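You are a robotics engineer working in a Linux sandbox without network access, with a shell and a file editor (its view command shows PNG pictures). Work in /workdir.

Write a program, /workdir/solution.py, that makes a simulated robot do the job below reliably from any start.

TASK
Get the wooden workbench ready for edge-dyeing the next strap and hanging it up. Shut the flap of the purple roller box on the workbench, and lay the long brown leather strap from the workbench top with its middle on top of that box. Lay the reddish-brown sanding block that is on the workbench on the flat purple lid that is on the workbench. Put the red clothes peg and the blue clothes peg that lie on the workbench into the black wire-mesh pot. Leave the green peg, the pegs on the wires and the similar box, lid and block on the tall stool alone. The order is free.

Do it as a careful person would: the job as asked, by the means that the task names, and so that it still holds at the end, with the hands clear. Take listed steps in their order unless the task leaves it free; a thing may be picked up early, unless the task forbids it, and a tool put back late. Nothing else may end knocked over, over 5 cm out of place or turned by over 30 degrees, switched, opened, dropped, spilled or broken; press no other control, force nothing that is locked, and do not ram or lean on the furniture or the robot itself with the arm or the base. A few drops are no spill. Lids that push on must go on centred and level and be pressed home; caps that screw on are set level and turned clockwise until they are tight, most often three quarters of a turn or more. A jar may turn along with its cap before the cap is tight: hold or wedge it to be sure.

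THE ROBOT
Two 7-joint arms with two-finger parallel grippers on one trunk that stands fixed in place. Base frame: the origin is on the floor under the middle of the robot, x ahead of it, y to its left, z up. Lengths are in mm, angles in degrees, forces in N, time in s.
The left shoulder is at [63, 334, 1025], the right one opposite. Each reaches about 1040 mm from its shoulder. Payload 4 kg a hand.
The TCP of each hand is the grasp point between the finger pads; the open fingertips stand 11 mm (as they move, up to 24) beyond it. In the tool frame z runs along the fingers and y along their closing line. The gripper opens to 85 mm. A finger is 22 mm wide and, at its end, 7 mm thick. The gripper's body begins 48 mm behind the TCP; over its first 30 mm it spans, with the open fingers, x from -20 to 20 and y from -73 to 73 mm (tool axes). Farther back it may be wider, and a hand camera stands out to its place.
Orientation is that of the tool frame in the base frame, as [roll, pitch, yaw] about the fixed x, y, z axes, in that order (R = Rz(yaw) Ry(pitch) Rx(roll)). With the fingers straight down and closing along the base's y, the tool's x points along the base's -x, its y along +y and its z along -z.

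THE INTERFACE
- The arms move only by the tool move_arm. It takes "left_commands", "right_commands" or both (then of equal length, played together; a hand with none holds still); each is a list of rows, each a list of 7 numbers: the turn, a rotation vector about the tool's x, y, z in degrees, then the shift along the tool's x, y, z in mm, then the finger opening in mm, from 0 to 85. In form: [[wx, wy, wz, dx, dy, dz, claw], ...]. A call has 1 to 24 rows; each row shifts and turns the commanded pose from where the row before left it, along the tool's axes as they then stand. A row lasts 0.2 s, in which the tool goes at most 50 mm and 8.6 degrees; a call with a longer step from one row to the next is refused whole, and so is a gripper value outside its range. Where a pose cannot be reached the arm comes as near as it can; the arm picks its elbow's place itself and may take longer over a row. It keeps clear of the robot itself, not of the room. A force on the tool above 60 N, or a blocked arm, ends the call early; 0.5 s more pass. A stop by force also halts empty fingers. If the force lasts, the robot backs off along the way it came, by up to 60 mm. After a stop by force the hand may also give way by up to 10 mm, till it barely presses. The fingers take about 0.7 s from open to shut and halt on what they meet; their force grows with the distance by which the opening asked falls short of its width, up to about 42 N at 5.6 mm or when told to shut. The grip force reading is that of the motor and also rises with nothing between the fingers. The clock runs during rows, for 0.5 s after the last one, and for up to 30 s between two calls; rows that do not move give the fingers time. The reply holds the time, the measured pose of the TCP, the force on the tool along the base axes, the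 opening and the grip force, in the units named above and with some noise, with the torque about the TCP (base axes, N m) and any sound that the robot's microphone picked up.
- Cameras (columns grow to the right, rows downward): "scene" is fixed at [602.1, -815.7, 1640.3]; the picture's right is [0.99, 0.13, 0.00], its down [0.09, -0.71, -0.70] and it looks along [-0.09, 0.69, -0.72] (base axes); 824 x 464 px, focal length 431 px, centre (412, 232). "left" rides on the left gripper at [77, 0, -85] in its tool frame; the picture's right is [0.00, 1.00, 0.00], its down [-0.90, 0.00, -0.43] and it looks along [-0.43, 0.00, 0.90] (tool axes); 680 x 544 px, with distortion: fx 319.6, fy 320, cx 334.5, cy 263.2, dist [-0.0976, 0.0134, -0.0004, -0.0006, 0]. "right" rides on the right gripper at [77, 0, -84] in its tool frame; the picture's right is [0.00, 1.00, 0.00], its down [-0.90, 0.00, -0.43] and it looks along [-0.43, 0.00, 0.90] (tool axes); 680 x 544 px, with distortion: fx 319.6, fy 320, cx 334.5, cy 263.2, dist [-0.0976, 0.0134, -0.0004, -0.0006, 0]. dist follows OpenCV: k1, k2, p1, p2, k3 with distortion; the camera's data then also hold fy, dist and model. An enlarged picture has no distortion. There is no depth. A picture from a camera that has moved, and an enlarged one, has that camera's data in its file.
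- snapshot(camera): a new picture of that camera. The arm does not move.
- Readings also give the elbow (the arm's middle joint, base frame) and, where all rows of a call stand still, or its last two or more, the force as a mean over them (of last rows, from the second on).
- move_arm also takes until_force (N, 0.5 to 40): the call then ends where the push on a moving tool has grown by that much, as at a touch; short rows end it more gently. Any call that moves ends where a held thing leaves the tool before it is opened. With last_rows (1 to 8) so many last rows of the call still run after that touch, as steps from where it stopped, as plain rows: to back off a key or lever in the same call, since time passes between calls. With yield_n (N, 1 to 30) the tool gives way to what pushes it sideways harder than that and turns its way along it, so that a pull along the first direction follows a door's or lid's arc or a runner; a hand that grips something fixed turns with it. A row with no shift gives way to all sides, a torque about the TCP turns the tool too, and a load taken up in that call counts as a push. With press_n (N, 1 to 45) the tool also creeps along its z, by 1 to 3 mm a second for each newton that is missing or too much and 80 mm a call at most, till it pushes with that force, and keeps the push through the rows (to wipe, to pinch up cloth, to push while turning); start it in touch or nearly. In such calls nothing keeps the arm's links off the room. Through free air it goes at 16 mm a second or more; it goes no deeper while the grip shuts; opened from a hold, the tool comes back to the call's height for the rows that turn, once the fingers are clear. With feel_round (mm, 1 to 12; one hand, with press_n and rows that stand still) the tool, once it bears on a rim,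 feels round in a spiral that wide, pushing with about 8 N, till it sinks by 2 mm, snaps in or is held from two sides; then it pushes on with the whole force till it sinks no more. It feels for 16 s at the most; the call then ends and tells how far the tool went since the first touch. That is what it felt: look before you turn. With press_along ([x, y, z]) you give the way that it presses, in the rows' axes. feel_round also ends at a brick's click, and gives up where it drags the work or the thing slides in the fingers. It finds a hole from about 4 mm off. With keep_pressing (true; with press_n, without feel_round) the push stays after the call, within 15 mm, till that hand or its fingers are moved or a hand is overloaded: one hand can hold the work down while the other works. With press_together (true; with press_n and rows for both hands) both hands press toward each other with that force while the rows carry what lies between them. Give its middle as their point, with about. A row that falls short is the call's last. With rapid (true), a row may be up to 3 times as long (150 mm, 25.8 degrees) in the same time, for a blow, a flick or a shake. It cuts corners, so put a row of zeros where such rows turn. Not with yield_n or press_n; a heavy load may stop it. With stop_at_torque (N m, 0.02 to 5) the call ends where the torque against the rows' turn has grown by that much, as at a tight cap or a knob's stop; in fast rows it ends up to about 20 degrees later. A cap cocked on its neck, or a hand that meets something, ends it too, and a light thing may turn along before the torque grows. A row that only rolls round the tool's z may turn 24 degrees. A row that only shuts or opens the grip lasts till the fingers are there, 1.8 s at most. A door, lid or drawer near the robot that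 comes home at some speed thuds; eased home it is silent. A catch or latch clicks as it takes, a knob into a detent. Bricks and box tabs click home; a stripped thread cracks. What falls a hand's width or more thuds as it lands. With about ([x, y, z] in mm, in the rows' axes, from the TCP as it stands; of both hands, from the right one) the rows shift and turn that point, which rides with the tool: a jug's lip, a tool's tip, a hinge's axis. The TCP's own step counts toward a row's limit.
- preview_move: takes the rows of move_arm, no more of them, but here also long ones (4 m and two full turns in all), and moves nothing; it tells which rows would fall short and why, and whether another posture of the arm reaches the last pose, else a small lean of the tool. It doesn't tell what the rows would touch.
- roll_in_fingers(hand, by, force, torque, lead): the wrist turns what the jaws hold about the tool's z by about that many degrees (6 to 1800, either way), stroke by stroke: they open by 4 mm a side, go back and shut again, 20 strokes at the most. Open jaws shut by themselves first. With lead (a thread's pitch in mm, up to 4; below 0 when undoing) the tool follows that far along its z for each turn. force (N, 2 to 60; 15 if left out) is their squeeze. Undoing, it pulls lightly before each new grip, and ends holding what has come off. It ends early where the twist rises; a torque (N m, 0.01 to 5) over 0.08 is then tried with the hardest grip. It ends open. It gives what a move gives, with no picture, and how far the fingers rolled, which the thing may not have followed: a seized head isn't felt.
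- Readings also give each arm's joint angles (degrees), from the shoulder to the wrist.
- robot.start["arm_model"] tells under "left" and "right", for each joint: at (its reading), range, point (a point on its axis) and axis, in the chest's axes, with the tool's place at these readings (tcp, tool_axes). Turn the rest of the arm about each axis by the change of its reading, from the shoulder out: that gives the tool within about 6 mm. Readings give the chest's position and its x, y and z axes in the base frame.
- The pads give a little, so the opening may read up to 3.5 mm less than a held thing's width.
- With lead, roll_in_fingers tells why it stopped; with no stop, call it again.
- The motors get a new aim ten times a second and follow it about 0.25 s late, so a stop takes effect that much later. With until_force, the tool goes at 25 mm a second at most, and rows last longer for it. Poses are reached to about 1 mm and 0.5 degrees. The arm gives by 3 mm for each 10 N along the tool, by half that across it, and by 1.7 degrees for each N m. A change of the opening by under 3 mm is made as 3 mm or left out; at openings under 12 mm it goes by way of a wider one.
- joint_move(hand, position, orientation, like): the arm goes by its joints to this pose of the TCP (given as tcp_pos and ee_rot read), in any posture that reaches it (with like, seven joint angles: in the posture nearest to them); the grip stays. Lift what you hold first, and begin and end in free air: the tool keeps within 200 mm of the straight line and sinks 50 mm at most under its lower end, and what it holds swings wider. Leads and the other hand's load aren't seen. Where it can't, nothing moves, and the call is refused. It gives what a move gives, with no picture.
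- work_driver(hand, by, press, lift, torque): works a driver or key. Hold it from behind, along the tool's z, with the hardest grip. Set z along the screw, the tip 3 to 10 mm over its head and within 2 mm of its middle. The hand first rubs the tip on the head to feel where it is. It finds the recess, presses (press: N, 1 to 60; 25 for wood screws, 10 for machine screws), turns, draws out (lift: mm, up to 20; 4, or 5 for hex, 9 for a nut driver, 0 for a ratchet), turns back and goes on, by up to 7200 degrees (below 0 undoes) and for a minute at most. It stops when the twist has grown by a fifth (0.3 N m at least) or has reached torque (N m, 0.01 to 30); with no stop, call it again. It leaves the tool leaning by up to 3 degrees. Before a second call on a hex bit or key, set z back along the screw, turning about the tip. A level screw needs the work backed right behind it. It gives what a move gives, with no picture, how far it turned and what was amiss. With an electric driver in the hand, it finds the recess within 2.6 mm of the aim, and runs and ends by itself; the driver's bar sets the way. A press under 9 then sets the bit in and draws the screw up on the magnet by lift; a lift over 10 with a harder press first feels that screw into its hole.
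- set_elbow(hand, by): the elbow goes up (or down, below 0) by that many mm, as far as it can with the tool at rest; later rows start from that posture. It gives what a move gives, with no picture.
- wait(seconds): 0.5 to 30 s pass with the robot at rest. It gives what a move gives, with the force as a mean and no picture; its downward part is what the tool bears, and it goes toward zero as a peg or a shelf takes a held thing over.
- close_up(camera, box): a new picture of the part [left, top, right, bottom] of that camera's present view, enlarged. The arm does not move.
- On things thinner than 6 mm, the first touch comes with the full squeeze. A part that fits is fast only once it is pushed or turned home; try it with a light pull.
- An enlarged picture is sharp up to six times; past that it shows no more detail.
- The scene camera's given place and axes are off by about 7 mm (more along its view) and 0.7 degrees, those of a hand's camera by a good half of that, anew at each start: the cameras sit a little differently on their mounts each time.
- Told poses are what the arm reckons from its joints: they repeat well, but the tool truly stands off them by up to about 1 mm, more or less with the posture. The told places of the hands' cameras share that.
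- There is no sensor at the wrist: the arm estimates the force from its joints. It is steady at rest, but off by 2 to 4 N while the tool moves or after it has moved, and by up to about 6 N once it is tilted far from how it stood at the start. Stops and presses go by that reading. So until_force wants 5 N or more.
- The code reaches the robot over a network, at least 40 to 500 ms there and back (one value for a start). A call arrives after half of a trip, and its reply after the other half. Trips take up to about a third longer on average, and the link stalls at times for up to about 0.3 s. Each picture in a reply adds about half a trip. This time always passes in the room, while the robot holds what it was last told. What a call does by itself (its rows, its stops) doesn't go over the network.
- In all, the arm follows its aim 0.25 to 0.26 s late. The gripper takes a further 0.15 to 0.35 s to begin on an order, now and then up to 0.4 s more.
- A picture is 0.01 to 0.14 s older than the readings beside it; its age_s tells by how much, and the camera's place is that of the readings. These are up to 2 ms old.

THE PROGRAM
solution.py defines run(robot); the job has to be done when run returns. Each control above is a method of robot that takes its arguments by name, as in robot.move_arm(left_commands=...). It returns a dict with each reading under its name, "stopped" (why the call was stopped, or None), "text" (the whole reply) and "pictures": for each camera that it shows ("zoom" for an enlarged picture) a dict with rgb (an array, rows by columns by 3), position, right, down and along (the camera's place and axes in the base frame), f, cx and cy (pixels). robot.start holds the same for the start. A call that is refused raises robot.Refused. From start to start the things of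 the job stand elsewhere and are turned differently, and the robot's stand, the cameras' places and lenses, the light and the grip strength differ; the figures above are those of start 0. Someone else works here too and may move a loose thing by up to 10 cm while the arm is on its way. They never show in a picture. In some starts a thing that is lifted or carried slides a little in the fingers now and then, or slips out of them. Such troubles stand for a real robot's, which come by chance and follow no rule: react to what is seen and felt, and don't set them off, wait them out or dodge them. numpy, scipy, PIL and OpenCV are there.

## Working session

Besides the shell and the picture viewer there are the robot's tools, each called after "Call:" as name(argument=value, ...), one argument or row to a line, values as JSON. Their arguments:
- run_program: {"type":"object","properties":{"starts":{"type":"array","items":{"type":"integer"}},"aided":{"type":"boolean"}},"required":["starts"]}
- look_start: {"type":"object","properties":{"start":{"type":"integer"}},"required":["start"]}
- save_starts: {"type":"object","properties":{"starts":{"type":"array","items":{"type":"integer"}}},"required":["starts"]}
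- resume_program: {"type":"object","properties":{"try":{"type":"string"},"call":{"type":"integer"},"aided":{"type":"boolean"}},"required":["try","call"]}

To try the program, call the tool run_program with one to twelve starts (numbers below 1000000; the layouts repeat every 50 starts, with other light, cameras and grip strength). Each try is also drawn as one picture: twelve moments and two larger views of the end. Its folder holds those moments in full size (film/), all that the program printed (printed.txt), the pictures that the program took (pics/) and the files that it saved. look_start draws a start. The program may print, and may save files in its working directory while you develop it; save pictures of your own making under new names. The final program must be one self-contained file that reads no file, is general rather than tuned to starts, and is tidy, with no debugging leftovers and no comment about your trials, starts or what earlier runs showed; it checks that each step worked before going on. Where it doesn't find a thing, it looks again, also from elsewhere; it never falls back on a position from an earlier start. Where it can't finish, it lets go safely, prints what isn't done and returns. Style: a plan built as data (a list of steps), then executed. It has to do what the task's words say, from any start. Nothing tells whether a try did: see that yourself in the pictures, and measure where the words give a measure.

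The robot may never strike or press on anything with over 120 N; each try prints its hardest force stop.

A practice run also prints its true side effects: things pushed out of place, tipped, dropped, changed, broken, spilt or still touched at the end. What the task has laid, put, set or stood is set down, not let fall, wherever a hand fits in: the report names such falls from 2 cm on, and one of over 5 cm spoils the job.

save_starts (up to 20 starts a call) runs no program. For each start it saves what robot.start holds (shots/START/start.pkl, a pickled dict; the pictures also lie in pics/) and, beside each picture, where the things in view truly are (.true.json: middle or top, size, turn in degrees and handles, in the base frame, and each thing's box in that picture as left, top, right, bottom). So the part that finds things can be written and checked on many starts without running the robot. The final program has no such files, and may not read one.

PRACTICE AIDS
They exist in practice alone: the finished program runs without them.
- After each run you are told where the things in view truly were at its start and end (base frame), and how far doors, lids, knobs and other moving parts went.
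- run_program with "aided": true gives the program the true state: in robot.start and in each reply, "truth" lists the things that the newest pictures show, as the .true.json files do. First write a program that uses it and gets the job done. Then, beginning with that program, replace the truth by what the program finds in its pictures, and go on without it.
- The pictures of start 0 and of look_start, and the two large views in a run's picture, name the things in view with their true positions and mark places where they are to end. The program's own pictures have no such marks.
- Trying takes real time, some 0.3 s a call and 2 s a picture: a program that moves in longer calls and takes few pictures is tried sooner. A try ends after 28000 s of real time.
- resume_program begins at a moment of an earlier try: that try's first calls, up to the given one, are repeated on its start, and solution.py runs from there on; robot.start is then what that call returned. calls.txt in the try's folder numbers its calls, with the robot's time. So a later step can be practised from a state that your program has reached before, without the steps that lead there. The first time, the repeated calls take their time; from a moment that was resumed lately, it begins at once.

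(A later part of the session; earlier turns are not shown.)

```bash
cd /workdir && cat parts/30_views.py parts/35_things.py
```

```text
# ---------------------------------------------------------------- pictures

CELL = 2.0                                  # side of a cell in a map of the bench
MAP_ORIGIN = np.array([250.0, -1000.0])
MAP_SHAPE = (450, 1000)
MAP_POINTS = MAP_ORIGIN + CELL * np.stack(np.indices(MAP_SHAPE), -1)


def ramp(value, zero, one):
    return np.clip((value - zero) / (one - zero), 0, 1)


def map_value(cells, points):
    index = np.clip(np.round((points - MAP_ORIGIN) / CELL).astype(int), 0, np.subtract(MAP_SHAPE, 1))
    return cells[index[..., 0], index[..., 1]]


def disc(radius):
    return cv2.getStructuringElement(cv2.MORPH_ELLIPSE, (2 * int(radius) + 1,) * 2)


def fill_hull(image, pixels, value):
    cv2.fillConvexPoly(image, cv2.convexHull(np.round(pixels * 16).astype(np.int32)), value, shift=4)


class View:
    """A hand camera's picture, freed of distortion, with its pixels sorted by colour."""

    BORDER = 40

    def __init__(self, picture, pose, opening, mount_error):
        self.pose = pose
        self.eye = picture["position"] + tool_axes(pose) @ mount_error
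        self.axes = np.array([picture["right"], picture["down"], picture["along"]], float)
        lens = np.array([[picture["f"], 0, picture["cx"]], [0, picture["fy"], picture["cy"]], [0, 0, 1]])
        self.lens = lens + [[0, 0, self.BORDER], [0, 0, self.BORDER], [0, 0, 0]]
        rows, columns = picture["rgb"].shape[:2]
        self.size = (columns + 2 * self.BORDER, rows + 2 * self.BORDER)
        u, v = cv2.initUndistortRectifyMap(lens, np.array(picture["dist"]), None, self.lens, self.size, cv2.CV_32F)
        self.rgb = cv2.remap(picture["rgb"].astype(np.float32), u, v, cv2.INTER_LINEAR)
        framed = (u > 2) & (u < columns - 3) & (v > 2) & (v < rows - 3)
        self.seen = (framed & ~self.own_fingers(opening)).astype(np.float32)
        self.tones = self.tones_against_wood()
        self.colours = self.sort_colours()

    def project(self, points):
        local = (points - self.eye) @ self.axes.T
        return (local[..., :2] / np.maximum(local[..., 2:], 5.0)) * np.diag(self.lens)[:2] + self.lens[:2, 2]

    def sample(self, image, points):
        pixels = self.project(points)
        return ndimage.map_coordinates(image, [pixels[..., 1], pixels[..., 0]], order=1)

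    def flatten(self, image, z):
        """The image as a map of the level plane at height z."""
        plane = np.array([[0, CELL, 0], [CELL, 0, 0], [*MAP_ORIGIN, z] - self.eye]).T
        return cv2.warpPerspective(image, self.lens @ self.axes @ plane, MAP_SHAPE[::-1],
                                   flags=cv2.INTER_LINEAR | cv2.WARP_INVERSE_MAP)

    def as_if_at(self, pose):
        """The same picture as if taken with the hand at another pose: right for whatever rides in the hand."""
        turn = tool_axes(pose) @ tool_axes(self.pose).T
        view = copy.copy(self)
        view.pose, view.eye, view.axes = pose, pose[:3] + turn @ (self.eye - self.pose[:3]), self.axes @ turn.T
        return view

    def without(self, pixels):
        """The same view with the hull of these pixels blanked out."""
        mask = np.ones_like(self.seen)
        fill_hull(mask, pixels, 0)
        mask = cv2.erode(mask, disc(10))
        view = copy.copy(self)
        view.seen, view.colours = self.seen * mask, {name: share * mask for name, share in self.colours.items()}
        return view

    def own_fingers(self, opening):
        half, short = opening / 2, tip_shortfall(opening)
        pad = grid([-11, 11], [half, half + 8], [-short, -short - 38])
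        joint = np.r_[grid([-12, 12], [half + 4, half + 13], [-short - 18, -short - 45]), pad[1::2]]
        links = np.r_[grid([-18, 19], [half + 2, half + 22], [-short - 38]), grid([14], [half + 34], [-short - 46]),
                      grid([20], [5, 75], [-84])]
        body = grid([-20, 19], [-45, 45], [-72, -90])
        mask = np.zeros(self.size[::-1], np.uint8)
        for part, side in itertools.product((pad, joint, links, body), (-1, 1)):
            fill_hull(mask, self.project(self.pose[:3] + (part * [1, side, 1]) @ tool_axes(self.pose).T), 1)
        return cv2.dilate(mask, disc(6)) > 0

    def mount_error(self):
        """How the camera sits off its told place, from where the shut fingertips show against the bare bench."""
        axes = tool_axes(self.pose)
        tips = self.project(self.pose[:3] + grid([-11, 11], [-7, 7], [0, -30]) @ axes.T)
        edge = self.pose[:3] + axes @ [11, 0, 0]
        corner = np.round(self.project(edge)).astype(int) - [30, 14]
        pattern = np.ones((26, 61), np.uint8)
        fill_hull(pattern, tips - corner, 0)
        window = self.tones[corner[1] - 25:corner[1] + 51, corner[0] - 25:corner[0] + 86, 2]
        matches = cv2.matchTemplate(np.maximum(window, -1.0), pattern.astype(np.float32), cv2.TM_CCOEFF_NORMED)
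        _, best, _, at = cv2.minMaxLoc(matches)
        if best < 0.75:
            raise Trouble("the fingertips do not stand out against the bench")
        shift = np.subtract(at, 25) / np.diag(self.lens)[:2] * ((edge - self.eye) @ self.axes[2])
        return -shift @ self.axes[:2] @ axes

    def tones_against_wood(self):
        """Redness, blueness and lightness of each pixel, as logarithms, with the bench's wood at zero."""
        r, g, b = cv2.split(np.log(cv2.GaussianBlur(self.rgb, (0, 0), 0.7) + 10))
        tones = np.dstack([r - g, b - g, g])
        wood = (self.seen > 0) & (abs(r - g - 0.17) < 0.14) & (abs(b - g + 0.29) < 0.21) & (g > 4.3)
        if wood.sum() < 2000:
            raise Trouble("the bench is not in view")
        return tones - np.median(tones[wood], axis=0)

    def sort_colours(self):
        red, blue, light = cv2.split(self.tones)
        colours = {
            "wood": ramp(red, 0.13, 0.07) * ramp(blue, 0.16, 0.09) * ramp(red, -0.13, -0.08) * ramp(light, -1.5, -1.1),
            "grey": ramp(blue, 0.09, 0.16) * ramp(red, 0.02, -0.04) * ramp(blue, 0.48, 0.38),
            "purple": ramp(red, -0.05, 0.02) * ramp(blue - 0.45 * red, 0.2, 0.28),
            "salmon": ramp(red, 0.04, 0.11) * ramp(blue - 0.2 * red, 0.04, 0.09) * ramp(blue - 0.45 * red, 0.26, 0.18),
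            "leather": ramp(red, 0.07, 0.14) * ramp(red, 0.55, 0.4) * ramp(blue - 0.2 * red, 0.09, 0.04)
            * ramp(light, -0.15, -0.35),
            "red": ramp(red + 0.5 * light, 0.02, 0.18) * ramp(red, 0.15, 0.35) * ramp(blue - 0.3 * red, 0.3, 0.2),
            "blue": ramp(blue + 0.12 * np.minimum(light, 0), 0.26, 0.4) * ramp(red - 0.05 * blue, 0.0, -0.07),
        }
        return {name: share * self.seen for name, share in colours.items()}


# ---------------------------------------------------------------- the things

def drum(radius, zs):
    return np.concatenate([at_height(radius * heading(np.arange(0, 360, 15)), z) for z in zs])


def prism(outline, height):
    return np.concatenate([at_height(np.array(outline, float), z) for z in (0.0, height)])


@dataclass(eq=False)
class Part:
    """A convex piece of a thing: the colours that speak for it, and those that don't speak against it."""
    corners: np.ndarray
    shows: tuple = ()
    allows: tuple = ()


@dataclass(eq=False)
class Kind:
    """A thing's looks (later parts cover earlier ones) and its bulk as (middle, half sizes, rounding, height)."""
    colour: str
    height: float
    symmetry: float
    parts: tuple
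    bulk: tuple


HINGE = np.array([-53.0, 8.0, 31.0])        # middle of the flap's hinge, in the box's axes
FLAP_LENGTH, FLAP_WIDTH, FLAP_OPEN = 58.0, 74.0, 115.0
POT_RADIUS = 41.0
STRAP_LENGTH, STRAP_WIDTH = 880.0, 19.0


def roller_box(angle):
    reach, rise = FLAP_LENGTH * heading(angle)
    flap = HINGE + [[k * reach, side * FLAP_WIDTH / 2, k * rise + 2] for k in (0, 1) for side in (-1, 1)]
    parts = (Part(grid([-55, 54], [-44, 46], [0, 31]), ("purple",), ("grey", "leather")),
             Part(grid([-50, 49], [-41, 38], [31]), ("grey",), ("leather",)),
             Part(flap, ("purple",), ("grey", "leather")))
    bulk = [((0, 0), (56, 46), 0, 34)]
    if angle > 0:
        bulk.append((HINGE[:2] + [reach / 2, 0], (abs(reach) / 2 + 2, FLAP_WIDTH / 2), 0, HINGE[2] + rise + 2))
    return Kind("purple", 32.0, 360.0, parts, tuple(bulk))


def clothes_peg(shows, allows):
    levers = [[(31, 0), (31, 3 * s), (12, 6.5 * s), (-2, 7 * s), (-2, 0)] for s in (-1, 1)]
    levers += [[(-2, 3 * s), (-2, 7 * s), (-31, 11.5 * s), (-31, 8 * s)] for s in (-1, 1)]
    return Kind(shows[0], 13.0, 360.0, tuple(Part(prism(lever, 12.0), shows, allows) for lever in levers),
                (((0, 0), (31, 13), 0, 13),))


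OPEN_BOX, SHUT_BOX = roller_box(FLAP_OPEN), roller_box(0.0)
LID = Kind("purple", 20.0, 180.0, (Part(grid([-59, 59], [-49, 49], [0, 19]), ("purple", "salmon"), ("leather",)),),
           (((0, 0), (59, 49), 0, 20),))
BLOCK = Kind("salmon", 17.0, 180.0, (Part(grid([-57.5, 57.5], [-27, 27], [0, 17]), ("salmon",), ("grey",)),),
             (((0, 0), (57.5, 27), 0, 17),))
POT = Kind("grey", 98.0, 0.0, (Part(drum(POT_RADIUS + 0.5, [96, 98]), ("grey",), ("purple", "leather")),
                               Part(drum(POT_RADIUS - 2.5, [97])),
                               Part(drum(POT_RADIUS, [0, 6]), ("grey", "red", "salmon", "blue"), ("purple", "leather"))),
           (((0, 0), (0, 0), POT_RADIUS + 1, 99),))
RED_PEG, BLUE_PEG = clothes_peg(("red", "salmon"), ("leather",)), clothes_peg(("blue",), ("purple",))


class Matcher:
    """Lays a kind's outline over some views and tells how well it fits at a place."""

    def __init__(self, kind, views, floor):
        self.kind, self.floor = kind, floor
        self.corners = np.concatenate([part.corners for part in kind.parts])
        self.splits = np.cumsum([len(part.corners) for part in kind.parts])[:-1]
        self.evidence = {view: [self.weigh(view, part) for part in kind.parts] for view in views}

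    @staticmethod
    def weigh(view, part):
        if not part.shows:
            return None
        shown = np.minimum(sum(view.colours[name] for name in part.shows), 1)
        allowed = np.minimum(shown + sum(view.colours[name] for name in part.allows), 1)
        return shown + allowed - view.seen

    def points(self, place):
        return at_height(to_bench(place, self.corners[:, :2]), self.floor + self.corners[:, 2])

    def share_seen(self, view, place):
        return view.sample(view.seen, self.points(place)).mean()

    def paint(self, view, place, margin=0):
        """The window of the view that holds the thing, and there the number of the part in each pixel."""
        pixels = view.project(self.points(place))
        low = np.clip(pixels.min(0) - margin, 0, np.subtract(view.size, 1)).astype(int)
        high = np.clip(pixels.max(0) + margin + 2, low + 1, view.size).astype(int)
        labels = np.zeros((high - low)[::-1], np.uint8)
        for number, outline in enumerate(np.split(pixels - low, self.splits), 1):
            fill_hull(labels, outline, number if self.kind.parts[number - 1].shows else 0)
        return np.s_[low[1]:high[1], low[0]:high[0]], labels

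    def score(self, views, place):
        total = 0.0
        for view in views:
            window, labels = self.paint(view, place)
            for number, evidence in enumerate(self.evidence[view], 1):
                if evidence is not None:
                    total += evidence[window][labels == number].sum()
        return total

    def quality(self, view, place):
        """Near 1 where the outline is filled with the right colours and the kind's own colour ends there."""
        margin = 3 + int(10 * view.lens[0, 0] / norm(view.eye - at_height(place[:2], self.floor)))
        window, labels = self.paint(view, place, margin)
        fringe = (cv2.dilate(labels, disc(margin)) > 0) & (cv2.dilate(labels, disc(2)) == 0)
        seen, own = view.seen[window], view.colours[self.kind.colour][window]
        return self.score([view], place) / (seen[labels > 0].sum() + 1) - own[fringe].sum() / (seen[fringe].sum() + 1)

    def climb(self, views, place):
        moves = np.r_[np.eye(3), -np.eye(3)][[0, 1, 3, 4] if self.kind.symmetry == 0 else slice(None)]
        best = self.score(views, place)
        for stride in (8, 4, 2, 1, 0.5):
            for _ in range(6):
                before = best
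                for move in stride * moves:
                    trial = place + [*turned(move[:2], place[2]), move[2]]
                    score = self.score(views, trial)
                    if score > best:
                        best, place = score, trial
                if best == before:
                    break
        return place

    def fit(self, guess, any_turn=False):
        """The best place near a guess, with its quality."""
        views = [view for view in self.evidence if self.share_seen(view, guess) > 0.4]
        if not views:
            return guess, -1.0
        starts = [guess]
        if any_turn and self.kind.symmetry:
            turns = [guess + [0, 0, angle] for angle in np.arange(0, self.kind.symmetry, 15)]
            scores = np.array([self.score(views, place) for place in turns])
            peaks = np.flatnonzero((scores >= np.roll(scores, 1)) & (scores >= np.roll(scores, -1)))
            starts = [turns[i] for i in sorted(peaks, key=lambda i: -scores[i])[:4]]
        place = max((self.climb(views, start) for start in starts), key=lambda p: self.score(views, p))
        return place, np.mean(sorted(self.quality(view, place) for view in views)[(len(views) - 1) // 2:])

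    def search(self, allowed):
        """The best place among the patches of the kind's colour in the allowed cells, with its quality."""
        body = self.kind.parts[-1 if self.kind is POT else 0].corners
        shares = mosaic(self.evidence, self.kind.colour, self.floor + body[:, 2].max())
        radius = norm(body[:, :2]).max()
        patches = cv2.GaussianBlur(shares * allowed, (0, 0), 0.7 * radius / CELL)
        found = [(np.zeros(3), -1.0)]
        for _ in range(5):
            cell = np.unravel_index(np.argmax(patches), MAP_SHAPE)
            if patches[cell] < 0.04:
                break
            place, quality = self.fit(np.append(MAP_POINTS[cell], 0.0), any_turn=True)
            if map_value(allowed, place[:2]):
                found.append((place, quality))
            cv2.circle(patches, (int(cell[1]), int(cell[0])), int(1.6 * radius / CELL), 0, -1)
        return max(found, key=lambda result: result[1])


def mosaic(views, colour, z):
    """For each cell of the level plane at z, the share of the views that see this colour there."""
    shares = sum(view.flatten(view.colours[colour], z) for view in views)
    return shares / np.maximum(sum(view.flatten(view.seen, z) for view in views), 0.5)


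def measure_height(pairs):
    """Height of the level plane on which the wood's grain agrees between the two views of each pair."""
    def grain(view, z):
        light = view.flatten(view.tones[..., 2], z)
        wood = cv2.erode(view.flatten(view.colours["wood"], z), disc(5))
        return np.clip(cv2.GaussianBlur(light, (0, 0), 1) - cv2.GaussianBlur(light, (0, 0), 4), -0.05, 0.05) * wood

    def agreement(z):
        return sum(float((grain(a, z) * grain(b, z)).sum()) for a, b in pairs)

    rough = max(np.arange(700.0, 920.0, 4.0), key=agreement)
    return max(rough + np.arange(-3, 3.1, 0.5), key=agreement)


def find_top(views, z):
    """The cells of the bench top: the largest stretch of wood that all views agree on, with its gaps filled."""
    top = (mosaic(views, "wood", z) > 0.7).astype(np.uint8)
    top = cv2.morphologyEx(top, cv2.MORPH_OPEN, np.ones((9, 9)))
    labels, count = ndimage.label(top)
    if count == 0:
        raise Trouble("the bench is not in view")
    top = (labels == np.argmax(np.bincount(labels[top > 0]))).astype(np.uint8)
    for operation in (cv2.MORPH_CLOSE, cv2.MORPH_OPEN):
        top = cv2.morphologyEx(top, operation, np.ones((121, 121)), borderValue=0)
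    return top > 0


def trace_strap(views, z, allowed):
    """The centre line of what shows of the strap, from right to left, a point every few millimetres."""
    band = ((mosaic(views, "leather", z) > 0.45) & allowed).astype(np.uint8)
    points = MAP_POINTS[cv2.morphologyEx(band, cv2.MORPH_OPEN, np.ones((3, 3))) > 0]
    if len(points) < 300:
        return None

    def densest(values, span):
        values = np.sort(values)
        counts = np.searchsorted(values, values + span) - np.arange(len(values))
        return counts.max(), values[counts.argmax()] + span / 2

    angle = max(np.arange(0.0, 180.0), key=lambda a: densest(turned(points, -a)[:, 1], 1.6 * STRAP_WIDTH)[0])
    along, across = turned(points, -angle).T
    inside = abs(across - densest(across, 1.6 * STRAP_WIDTH)[1]) < STRAP_WIDTH
    for _ in range(4):
        curve = np.polynomial.Polynomial.fit(along[inside], across[inside], 1 + int(np.ptp(along[inside]) / 220))
        inside = abs(across - curve(along)) < 0.75 * STRAP_WIDTH
        inside &= abs(along - densest(along[inside], STRAP_LENGTH + 20)[1]) <= STRAP_LENGTH / 2 + 10
    stations = np.arange(along[inside].min(), along[inside].max() + 1, CELL)
    return turned(np.c_[stations, curve(stations)], angle) if len(stations) > 50 else None
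```

```bash
cd /workdir && cat parts/40_bench.py parts/50_worker.py
```

```text
# ---------------------------------------------------------------- what is where

PEGS = {"red peg": RED_PEG, "blue peg": BLUE_PEG}
FAIR_MATCH = 0.2


@dataclass
class Thing:
    kind: Kind
    place: np.ndarray
    floor: float

    @property
    def top(self):
        return self.floor + self.kind.height

    def gap(self, points):
        """Distance of points from the thing, below zero inside; points without a height are seen from above."""
        local = to_thing(self.place, points)
        gaps = []
        for middle, half, rounding, height in self.kind.bulk:
            out = abs(local - middle) - half
            gap = norm(np.maximum(out, 0)) + np.minimum(out.max(-1), 0) - rounding
            gaps.append(gap if points.shape[-1] == 2 else np.maximum(gap, points[..., 2] - self.floor - height))
        return np.min(gaps, axis=0)


@dataclass
class Strap:
    """The part of the strap's centre line that shows, with each point's distance from the strap's middle."""
    line: np.ndarray
    offsets: np.ndarray

    def at(self, offset):
        return np.stack([np.interp(offset, self.offsets, self.line[:, axis]) for axis in (0, 1)], -1)

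    def square(self, offset):
        """The heading across the strap, away from the robot."""
        return bearing(self.at(offset + 25) - self.at(offset - 25)) - 90


class Bench:
    """The bench top and the latest known places of the things on it."""

    TOOL_ROW = 55.0         # the bench's other gear begins about this far behind the strap

    def __init__(self, views, height):
        self.height = height
        top = find_top(views, height)
        self.inset = CELL * (ndimage.distance_transform_edt(top) - ndimage.distance_transform_edt(~top))
        self.back = None
        self.things, self.potted, self.strap, self.strap_on_box = {}, set(), None, False

    def work_area(self):
        return (self.inset > 0) & (MAP_POINTS[..., 0] < (self.back or np.inf))

    def free_of(self, names):
        cells = self.work_area()
        for name in self.things.keys() & set(names):
            cells &= self.things[name].gap(MAP_POINTS) > 5
        return cells

    def support(self, point, names):
        """Height of what lies under a point."""
        under = [self.things[name] for name in names if name in self.things]
        return max([thing.top for thing in under if thing.gap(point) < 0], default=self.height)

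    def locate(self, name, kinds, views, cells):
        """Looks for a thing in these cells; gives it with its quality."""
        found = []
        for kind in kinds:
            matcher = Matcher(kind, views, self.height)
            place, quality = matcher.search(cells)
            floor = self.support(place[:2], {"block": ("lid", "box")}.get(name, ("lid", "box", "block") * (name in PEGS)))
            if floor > self.height:
                matcher = Matcher(kind, views, floor)
                place, quality = matcher.fit(place)
            found.append((Thing(kind, place, floor), quality))
        return max(found, key=lambda result: result[1])

    def take_stock(self, views):
        """Finds everything afresh; gives the names of what it could not find."""
        self.things = {}
        self.find_strap(views)
        if self.back is None and self.strap is not None:
            self.back = self.strap.line[:, 0].mean() + self.TOOL_ROW
        wanted = [("lid", [LID], ()), ("box", [OPEN_BOX, SHUT_BOX], ("lid",)), ("pot", [POT], ("lid", "box")),
                  ("block", [BLOCK], ("pot",))] + [(name, [kind], ("pot", "block")) for name, kind in PEGS.items()]
        for name, kinds, apart_from in wanted:
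            if name in PEGS and self.check_pot(views, name):
                continue
            thing, quality = self.locate(name, kinds, views, self.free_of(apart_from))
            if quality > FAIR_MATCH:
                self.things[name] = thing
        self.strap_on_box = self.strap_lies_on_box(views)
        missing = [name for name, _, _ in wanted if name not in self.things and name not in self.potted]
        return missing + ["strap"] * (self.strap is None)

    def follow(self, views, name, least_seen=0.4):
        """Renews a thing's place from views that should show it; tells whether they do."""
        thing = self.things[name]
        matcher = Matcher(thing.kind, views, thing.floor)
        if max(matcher.share_seen(view, thing.place) for view in views) < least_seen:
            return False
        place, quality = matcher.fit(thing.place)
        moved = thing
        if quality < 0.45 or norm(place[:2] - thing.place[:2]) > 12:
            others = [other for other in ("lid", "box", "pot") if other != name and name in ("lid", "box", "pot")]
            cells = self.free_of(others) & (norm(MAP_POINTS - thing.place[:2]) < 150)
            elsewhere, other_quality = self.locate(name, [thing.kind], views, cells)
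            if other_quality > quality + 0.1:
                moved, place, quality = elsewhere, elsewhere.place, other_quality
        if quality > FAIR_MATCH:
            self.things[name] = Thing(thing.kind, place, moved.floor)
        return quality > FAIR_MATCH

    def check_pot(self, views, name):
        """Notes and tells whether this peg shows on the pot's floor."""
        self.potted.discard(name)
        if "pot" in self.things:
            inside = self.things["pot"].gap(MAP_POINTS) < -3
            areas = [view.flatten(view.colours[PEGS[name].colour], self.height + 12)[inside].sum() * CELL ** 2
                     for view in views if view.sample(view.seen, at_height(MAP_POINTS[inside], self.height)).mean() > 0.9]
            if areas and np.median(areas) > 60:
                self.potted.add(name)
                self.things.pop(name, None)
        return name in self.potted

    def find_strap(self, views):
        line = trace_strap(views, self.height + 2, self.work_area())
        self.strap = None
        if line is not None:
            run = np.r_[0, np.cumsum(norm(np.diff(line, axis=0)))]
            hidden = np.where(map_value(self.inset, line[[0, -1]]) < 25, 1.0, 1e-3)
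            beyond_right = (STRAP_LENGTH - run[-1]) * hidden[0] / hidden.sum()
            if run[-1] > STRAP_LENGTH / 2:
                self.strap = Strap(line, run + beyond_right - STRAP_LENGTH / 2)

    def strap_lies_on_box(self, views):
        if self.strap is None or "box" not in self.things:
            return False
        box = self.things["box"]
        leather = mosaic(views, "leather", box.top + 4)[box.gap(MAP_POINTS) < 0].mean()
        return bool(box.gap(self.strap.at(0.0)) < -15 and leather > 0.05)

    def gap(self, points, ignore=()):
        """Distance of points from the nearest thing, the gear at the back included."""
        back = (self.back or np.inf) + np.clip(points[..., 2] - self.height - 60, 0, 40) - points[..., 0]
        return np.min([back] + [thing.gap(points) for name, thing in self.things.items() if name not in ignore], axis=0)

    def clearance(self, poses, opening, ignore=()):
        return self.gap(hand_at(poses, opening), ignore).min(-1)


# ---------------------------------------------------------------- looking, reaching, holding

SIDE = {"left": 1.0, "right": -1.0}
LEANS = grid(np.arange(-15, 34, 3), np.arange(-24, 25, 3))

# Poses of the left hand; the right one takes their mirror image.
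UNWOUND = [450, 330, 1130, 0, 10, 0]
REST = [420, 400, 1100, 0, 25, 0]
VANTAGES = ([[450, 330, 1100, 0, 35, 0], [660, 170, 1070, 0, 22, 0], [660, 400, 1070, 0, 22, 0]],
            [[560, 520, 1050, 0, 15, 0], [720, 300, 1040, 0, 28, 0], [540, 130, 1060, 0, 20, 0]])


def both(pose, hands=HANDS):
    return {hand: np.array(pose) * [1, SIDE[hand], 1, SIDE[hand], 1, SIDE[hand]] for hand in hands}


def stood_off(pose, back, up):
    """The pose drawn back against its heading, and raised."""
    shift = np.zeros_like(pose)
    shift[..., :2], shift[..., 2] = -back * heading(pose[..., 3]), up
    return pose + shift


def with_leans(options):
    """Every row of options with every lean of the hand: gives the rows' columns, then pitch and roll."""
    return np.c_[np.repeat(options, len(LEANS), axis=0), np.tile(LEANS, (len(options), 1))].T


def crowding(clearance):
    return np.where(clearance < 2, np.inf, 50 * ramp(clearance, 25, 2) ** 2)


@dataclass
class Hold:
    """A thing in a hand: it stands as `thing` says when the hand is at `pose`."""
    name: str
    pose: np.ndarray
    thing: Thing = None

    def in_tool(self, points):
        return (points - self.pose[:3]) @ tool_axes(self.pose)

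    def corners(self, pose):
        corners = np.concatenate([part.corners for part in self.thing.kind.parts])
        points = at_height(to_bench(self.thing.place, corners[:, :2]), self.thing.floor + corners[:, 2])
        return pose[..., None, :3] + self.in_tool(points) @ tool_axes(pose).swapaxes(-1, -2)


class Worker:
    """What all steps share: looking, choosing poses, getting there, and letting go safely."""

    GUARD = 10.0            # a push of this much ends a way down

    def __init__(self, robot):
        self.robot, self.arms = robot, Arms(robot)
        self.mount_error = {hand: np.zeros(3) for hand in HANDS}
        self.bench, self.holds = None, {}

    def view(self, hand):
        picture = self.robot.snapshot(camera=hand)["pictures"][hand]
        return View(picture, self.arms.measured(hand), self.arms.width(hand), self.mount_error[hand])

    def look_round(self, vantages):
        views = []
        for pose in vantages:
            self.arms.go(both(pose), opening=OPEN)
            views += [self.view(hand) for hand in HANDS]
        return views

    def get_bearings(self):
        """Finds the bench, then tries each hand's camera and the bench's height against the fingertips."""
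        self.arms.go(both(UNWOUND))
        for hand in HANDS:
            self.arms.raise_elbow(hand)
        views = self.look_round(VANTAGES[0])
        self.bench = Bench(views, measure_height(list(zip(views[:2] * 2, views[2:]))))
        bare = ndimage.distance_transform_edt((mosaic(views, "wood", self.bench.height) > 0.8) & (self.bench.inset > 0))
        heights = [self.try_hand(hand, CELL * bare) for hand in HANDS]
        self.bench.height = np.mean(heights)

    def try_hand(self, hand, room):
        arms, height = self.arms, self.bench.height
        merit = np.minimum(room, 110) - 0.1 * norm(MAP_POINTS - [620, 400 * SIDE[hand]])
        for _ in range(3):
            spot = MAP_POINTS[np.unravel_index(np.argmax(merit), MAP_SHAPE)]
            merit[norm(MAP_POINTS - spot) < 80] = -np.inf
            pose = np.array([*spot, height, 0, 15, 0])
            try:
                self.hover({hand: pose}, opening=0.0, up=70)
                arms.settle()
                self.mount_error[hand] += self.view(hand).mount_error()
                self.hover({hand: pose}, up=20)
                touched = arms.feel(hand, lifted(pose, -12))
                felt = arms.pose[hand][2] + lowest_corner(arms.pose[hand], 0.0)
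                if touched and abs(felt - height) < 12:
                    height = felt
                    break
            except Trouble as trouble:
                print(f"trying the {hand} hand: {trouble}")
        self.park([hand])
        return height

    def survey(self):
        """Finds everything afresh, from further places too if something does not show."""
        self.rise(HANDS)
        views = []
        for vantages in VANTAGES:
            views += self.look_round(vantages)
            missing = self.bench.take_stock(views)
            if not missing:
                return
        if "pot" in self.bench.things and PEGS.keys() & set(missing):
            self.look_into_pot()

    def look_into_pot(self):
        pot = self.bench.things["pot"]
        hand = "left" if pot.place[1] > 0 else "right"
        self.hover({hand: np.array([*pot.place[:2], pot.top, 0, 15, 0])}, back=20, up=60)
        view = self.view(hand)
        self.bench.follow([view], "pot")
        for name in PEGS.keys() - self.bench.things.keys():
            self.bench.check_pot([view], name)

    def watch(self, hand, name):
        """Renews the place of a thing, of its neighbours and of what the hand holds; looks wider if it is gone."""
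        here = self.arms.pose[hand]
        for back, pitch in ((None, None), (40, 0), (170, 18), (60, 18)):
            if back is not None:
                pose = np.array([*self.bench.things[name].place[:2], self.bench.height, here[3], pitch, 0])
                self.hover({hand: pose}, back=back, up=230)
            view = self.see_past_hold(hand, self.view(hand))
            for other in self.bench.things.keys() - {name}:
                self.bench.follow([view], other, least_seen=0.95)
            if self.bench.follow([view], name):
                return
        raise Trouble(f"the {name} is not where it was")

    def see_past_hold(self, hand, view):
        """Renews how the held thing sits in the fingers, and blanks it out of the view."""
        if hand not in self.holds:
            return view
        self.check_grip(hand)
        hold = self.holds[hand]
        place, quality = Matcher(hold.thing.kind, [view.as_if_at(hold.pose)], hold.thing.floor).fit(hold.thing.place)
        if quality > FAIR_MATCH:
            hold.thing.place = place
        return view.without(view.project(hold.corners(view.pose)))

    def check_grip(self, hand):
        if self.arms.width(hand) < 0.8:
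            raise Trouble(f"the {hand} hand does not hold the {self.holds[hand].name}")

    def choose(self, hands, poses, cost, clearance):
        """The hand, and the number of the cheapest pose, that is within reach and keeps clear of things."""
        best = (np.inf, None, None)
        for hand in hands:
            way = poses - self.arms.pose[hand]
            total = cost + 0.03 * abs(way[:, 3]) + 0.01 * norm(way[:, :2]) - 0.04 * SIDE[hand] * poses[:, 1]
            reachable = np.flatnonzero(self.arms.spare_reach(hand, poses) >= 0)
            order = reachable[np.argsort(total[reachable])]
            for i in range(0, len(order), 200):
                batch = order[i:i + 200]
                if total[batch[0]] >= best[0]:
                    break
                full = total[batch] + crowding(clearance(batch))
                best = min(best, (full.min(), hand, batch[full.argmin()]), key=lambda choice: choice[0])
        if best[1] is None:
            raise Trouble("no hand can get there")
        return best[1:]

    def rise(self, hands):
        travel = self.bench.height + TRAVEL
        low = {hand: lifted(self.arms.pose[hand], travel - self.arms.pose[hand][2])
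               for hand in hands if self.arms.pose[hand][2] < travel - 3}
        if low:
            self.arms.go(low, step=25.0)

    def park(self, hands):
        away = [hand for hand in hands if norm(self.arms.pose[hand] - both(REST)[hand]) > 10]
        if away:
            self.rise(away)
            self.arms.go(both(REST, away))

    def hover(self, targets, back=0.0, up=0.0, opening=None, direct=False):
        """Goes to a place off the targets: across at the travel height, unless it is near or direct, and gently down."""
        arms, travel = self.arms, self.bench.height + TRAVEL
        goals = {hand: stood_off(pose, back, up) for hand, pose in targets.items()}
        self.park([hand for hand in HANDS if hand not in goals])
        if not direct and not all(self.is_near(arms.pose[hand], goal) for hand, goal in goals.items()):
            self.rise(goals)
            arms.go({hand: lifted(goal, max(travel - goal[2], 0)) for hand, goal in goals.items()}, opening=opening)
        if any(norm(arms.pose[hand] - arms.within_reach(hand, goal)) > 1 for hand, goal in goals.items()):
            arms.go(goals, step=5.0, opening=opening, until_force=self.GUARD)

    @staticmethod
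    def is_near(pose, other):
        return norm(pose[:2] - other[:2]) < 15 and abs(pose[3] - other[3]) < 16

    def home_in(self, name, plan, stages, opening=None, hands=HANDS):
        """Closes in on a planned pose by stages of (back, up), looking at the thing and planning anew at each."""
        hand, pose = plan(hands)
        for _ in range(5):
            for number, (back, up) in enumerate(stages):
                self.hover({hand: pose}, back, up, opening, direct=number > 0)
                looked_from = self.arms.pose[hand]
                self.watch(hand, name)
                before, (hand, pose) = pose, plan([hand])
                if not (self.is_near(before, pose) and self.is_near(looked_from, self.arms.pose[hand])):
                    break
            else:
                return hand, pose
        raise Trouble(f"the {name} does not stay in its place")

    def let_go(self):
        """Sets down whatever the hands still hold, and brings them up."""
        for hand, hold in list(self.holds.items()):
            if self.arms.width(hand) < 0.8:
                del self.holds[hand]
        if self.holds:
            targets = {hand: self.bare_spot(hand, hold) for hand, hold in self.holds.items()}
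            high = max(self.arms.pose[hand][2] - pose[2] for hand, pose in targets.items())
            if not all(self.is_near(self.arms.pose[hand], pose) for hand, pose in targets.items()):
                self.rise(targets)
                self.arms.move({hand: lifted(pose, max(high, TRAVEL)) for hand, pose in targets.items()})
            self.arms.move(targets, step=5.0, until_force=self.GUARD)
            self.arms.grip(list(targets), min(OPEN, max(map(self.arms.width, targets)) + 25))
            self.holds = {}
        self.rise(HANDS)

    def bare_spot(self, hand, hold):
        """A pose near the hand at which it can set its load on the bench."""
        here = self.arms.pose[hand]
        shifts = grid(np.arange(-200, 201, 20), np.arange(-200, 201, 20))
        poses = here + np.c_[shifts, np.zeros((len(shifts), 4))]
        poses[:, 2] = hold.pose[2] - (hold.thing.floor - self.bench.height if hold.thing else -5)
        cost = norm(shifts - (0 if hold.thing else 120 * SIDE[hand] * heading(here[3] + 90)))
        cost += 1e3 * (map_value(self.bench.inset, poses[:, :2]) < 50)
        cost += 1e3 * (self.arms.spare_reach(hand, poses) < -30)
        cost += 1e3 * (self.bench.clearance(poses, OPEN if hold.thing else 40.0) < 20)
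        return poses[np.argmin(cost)]
```

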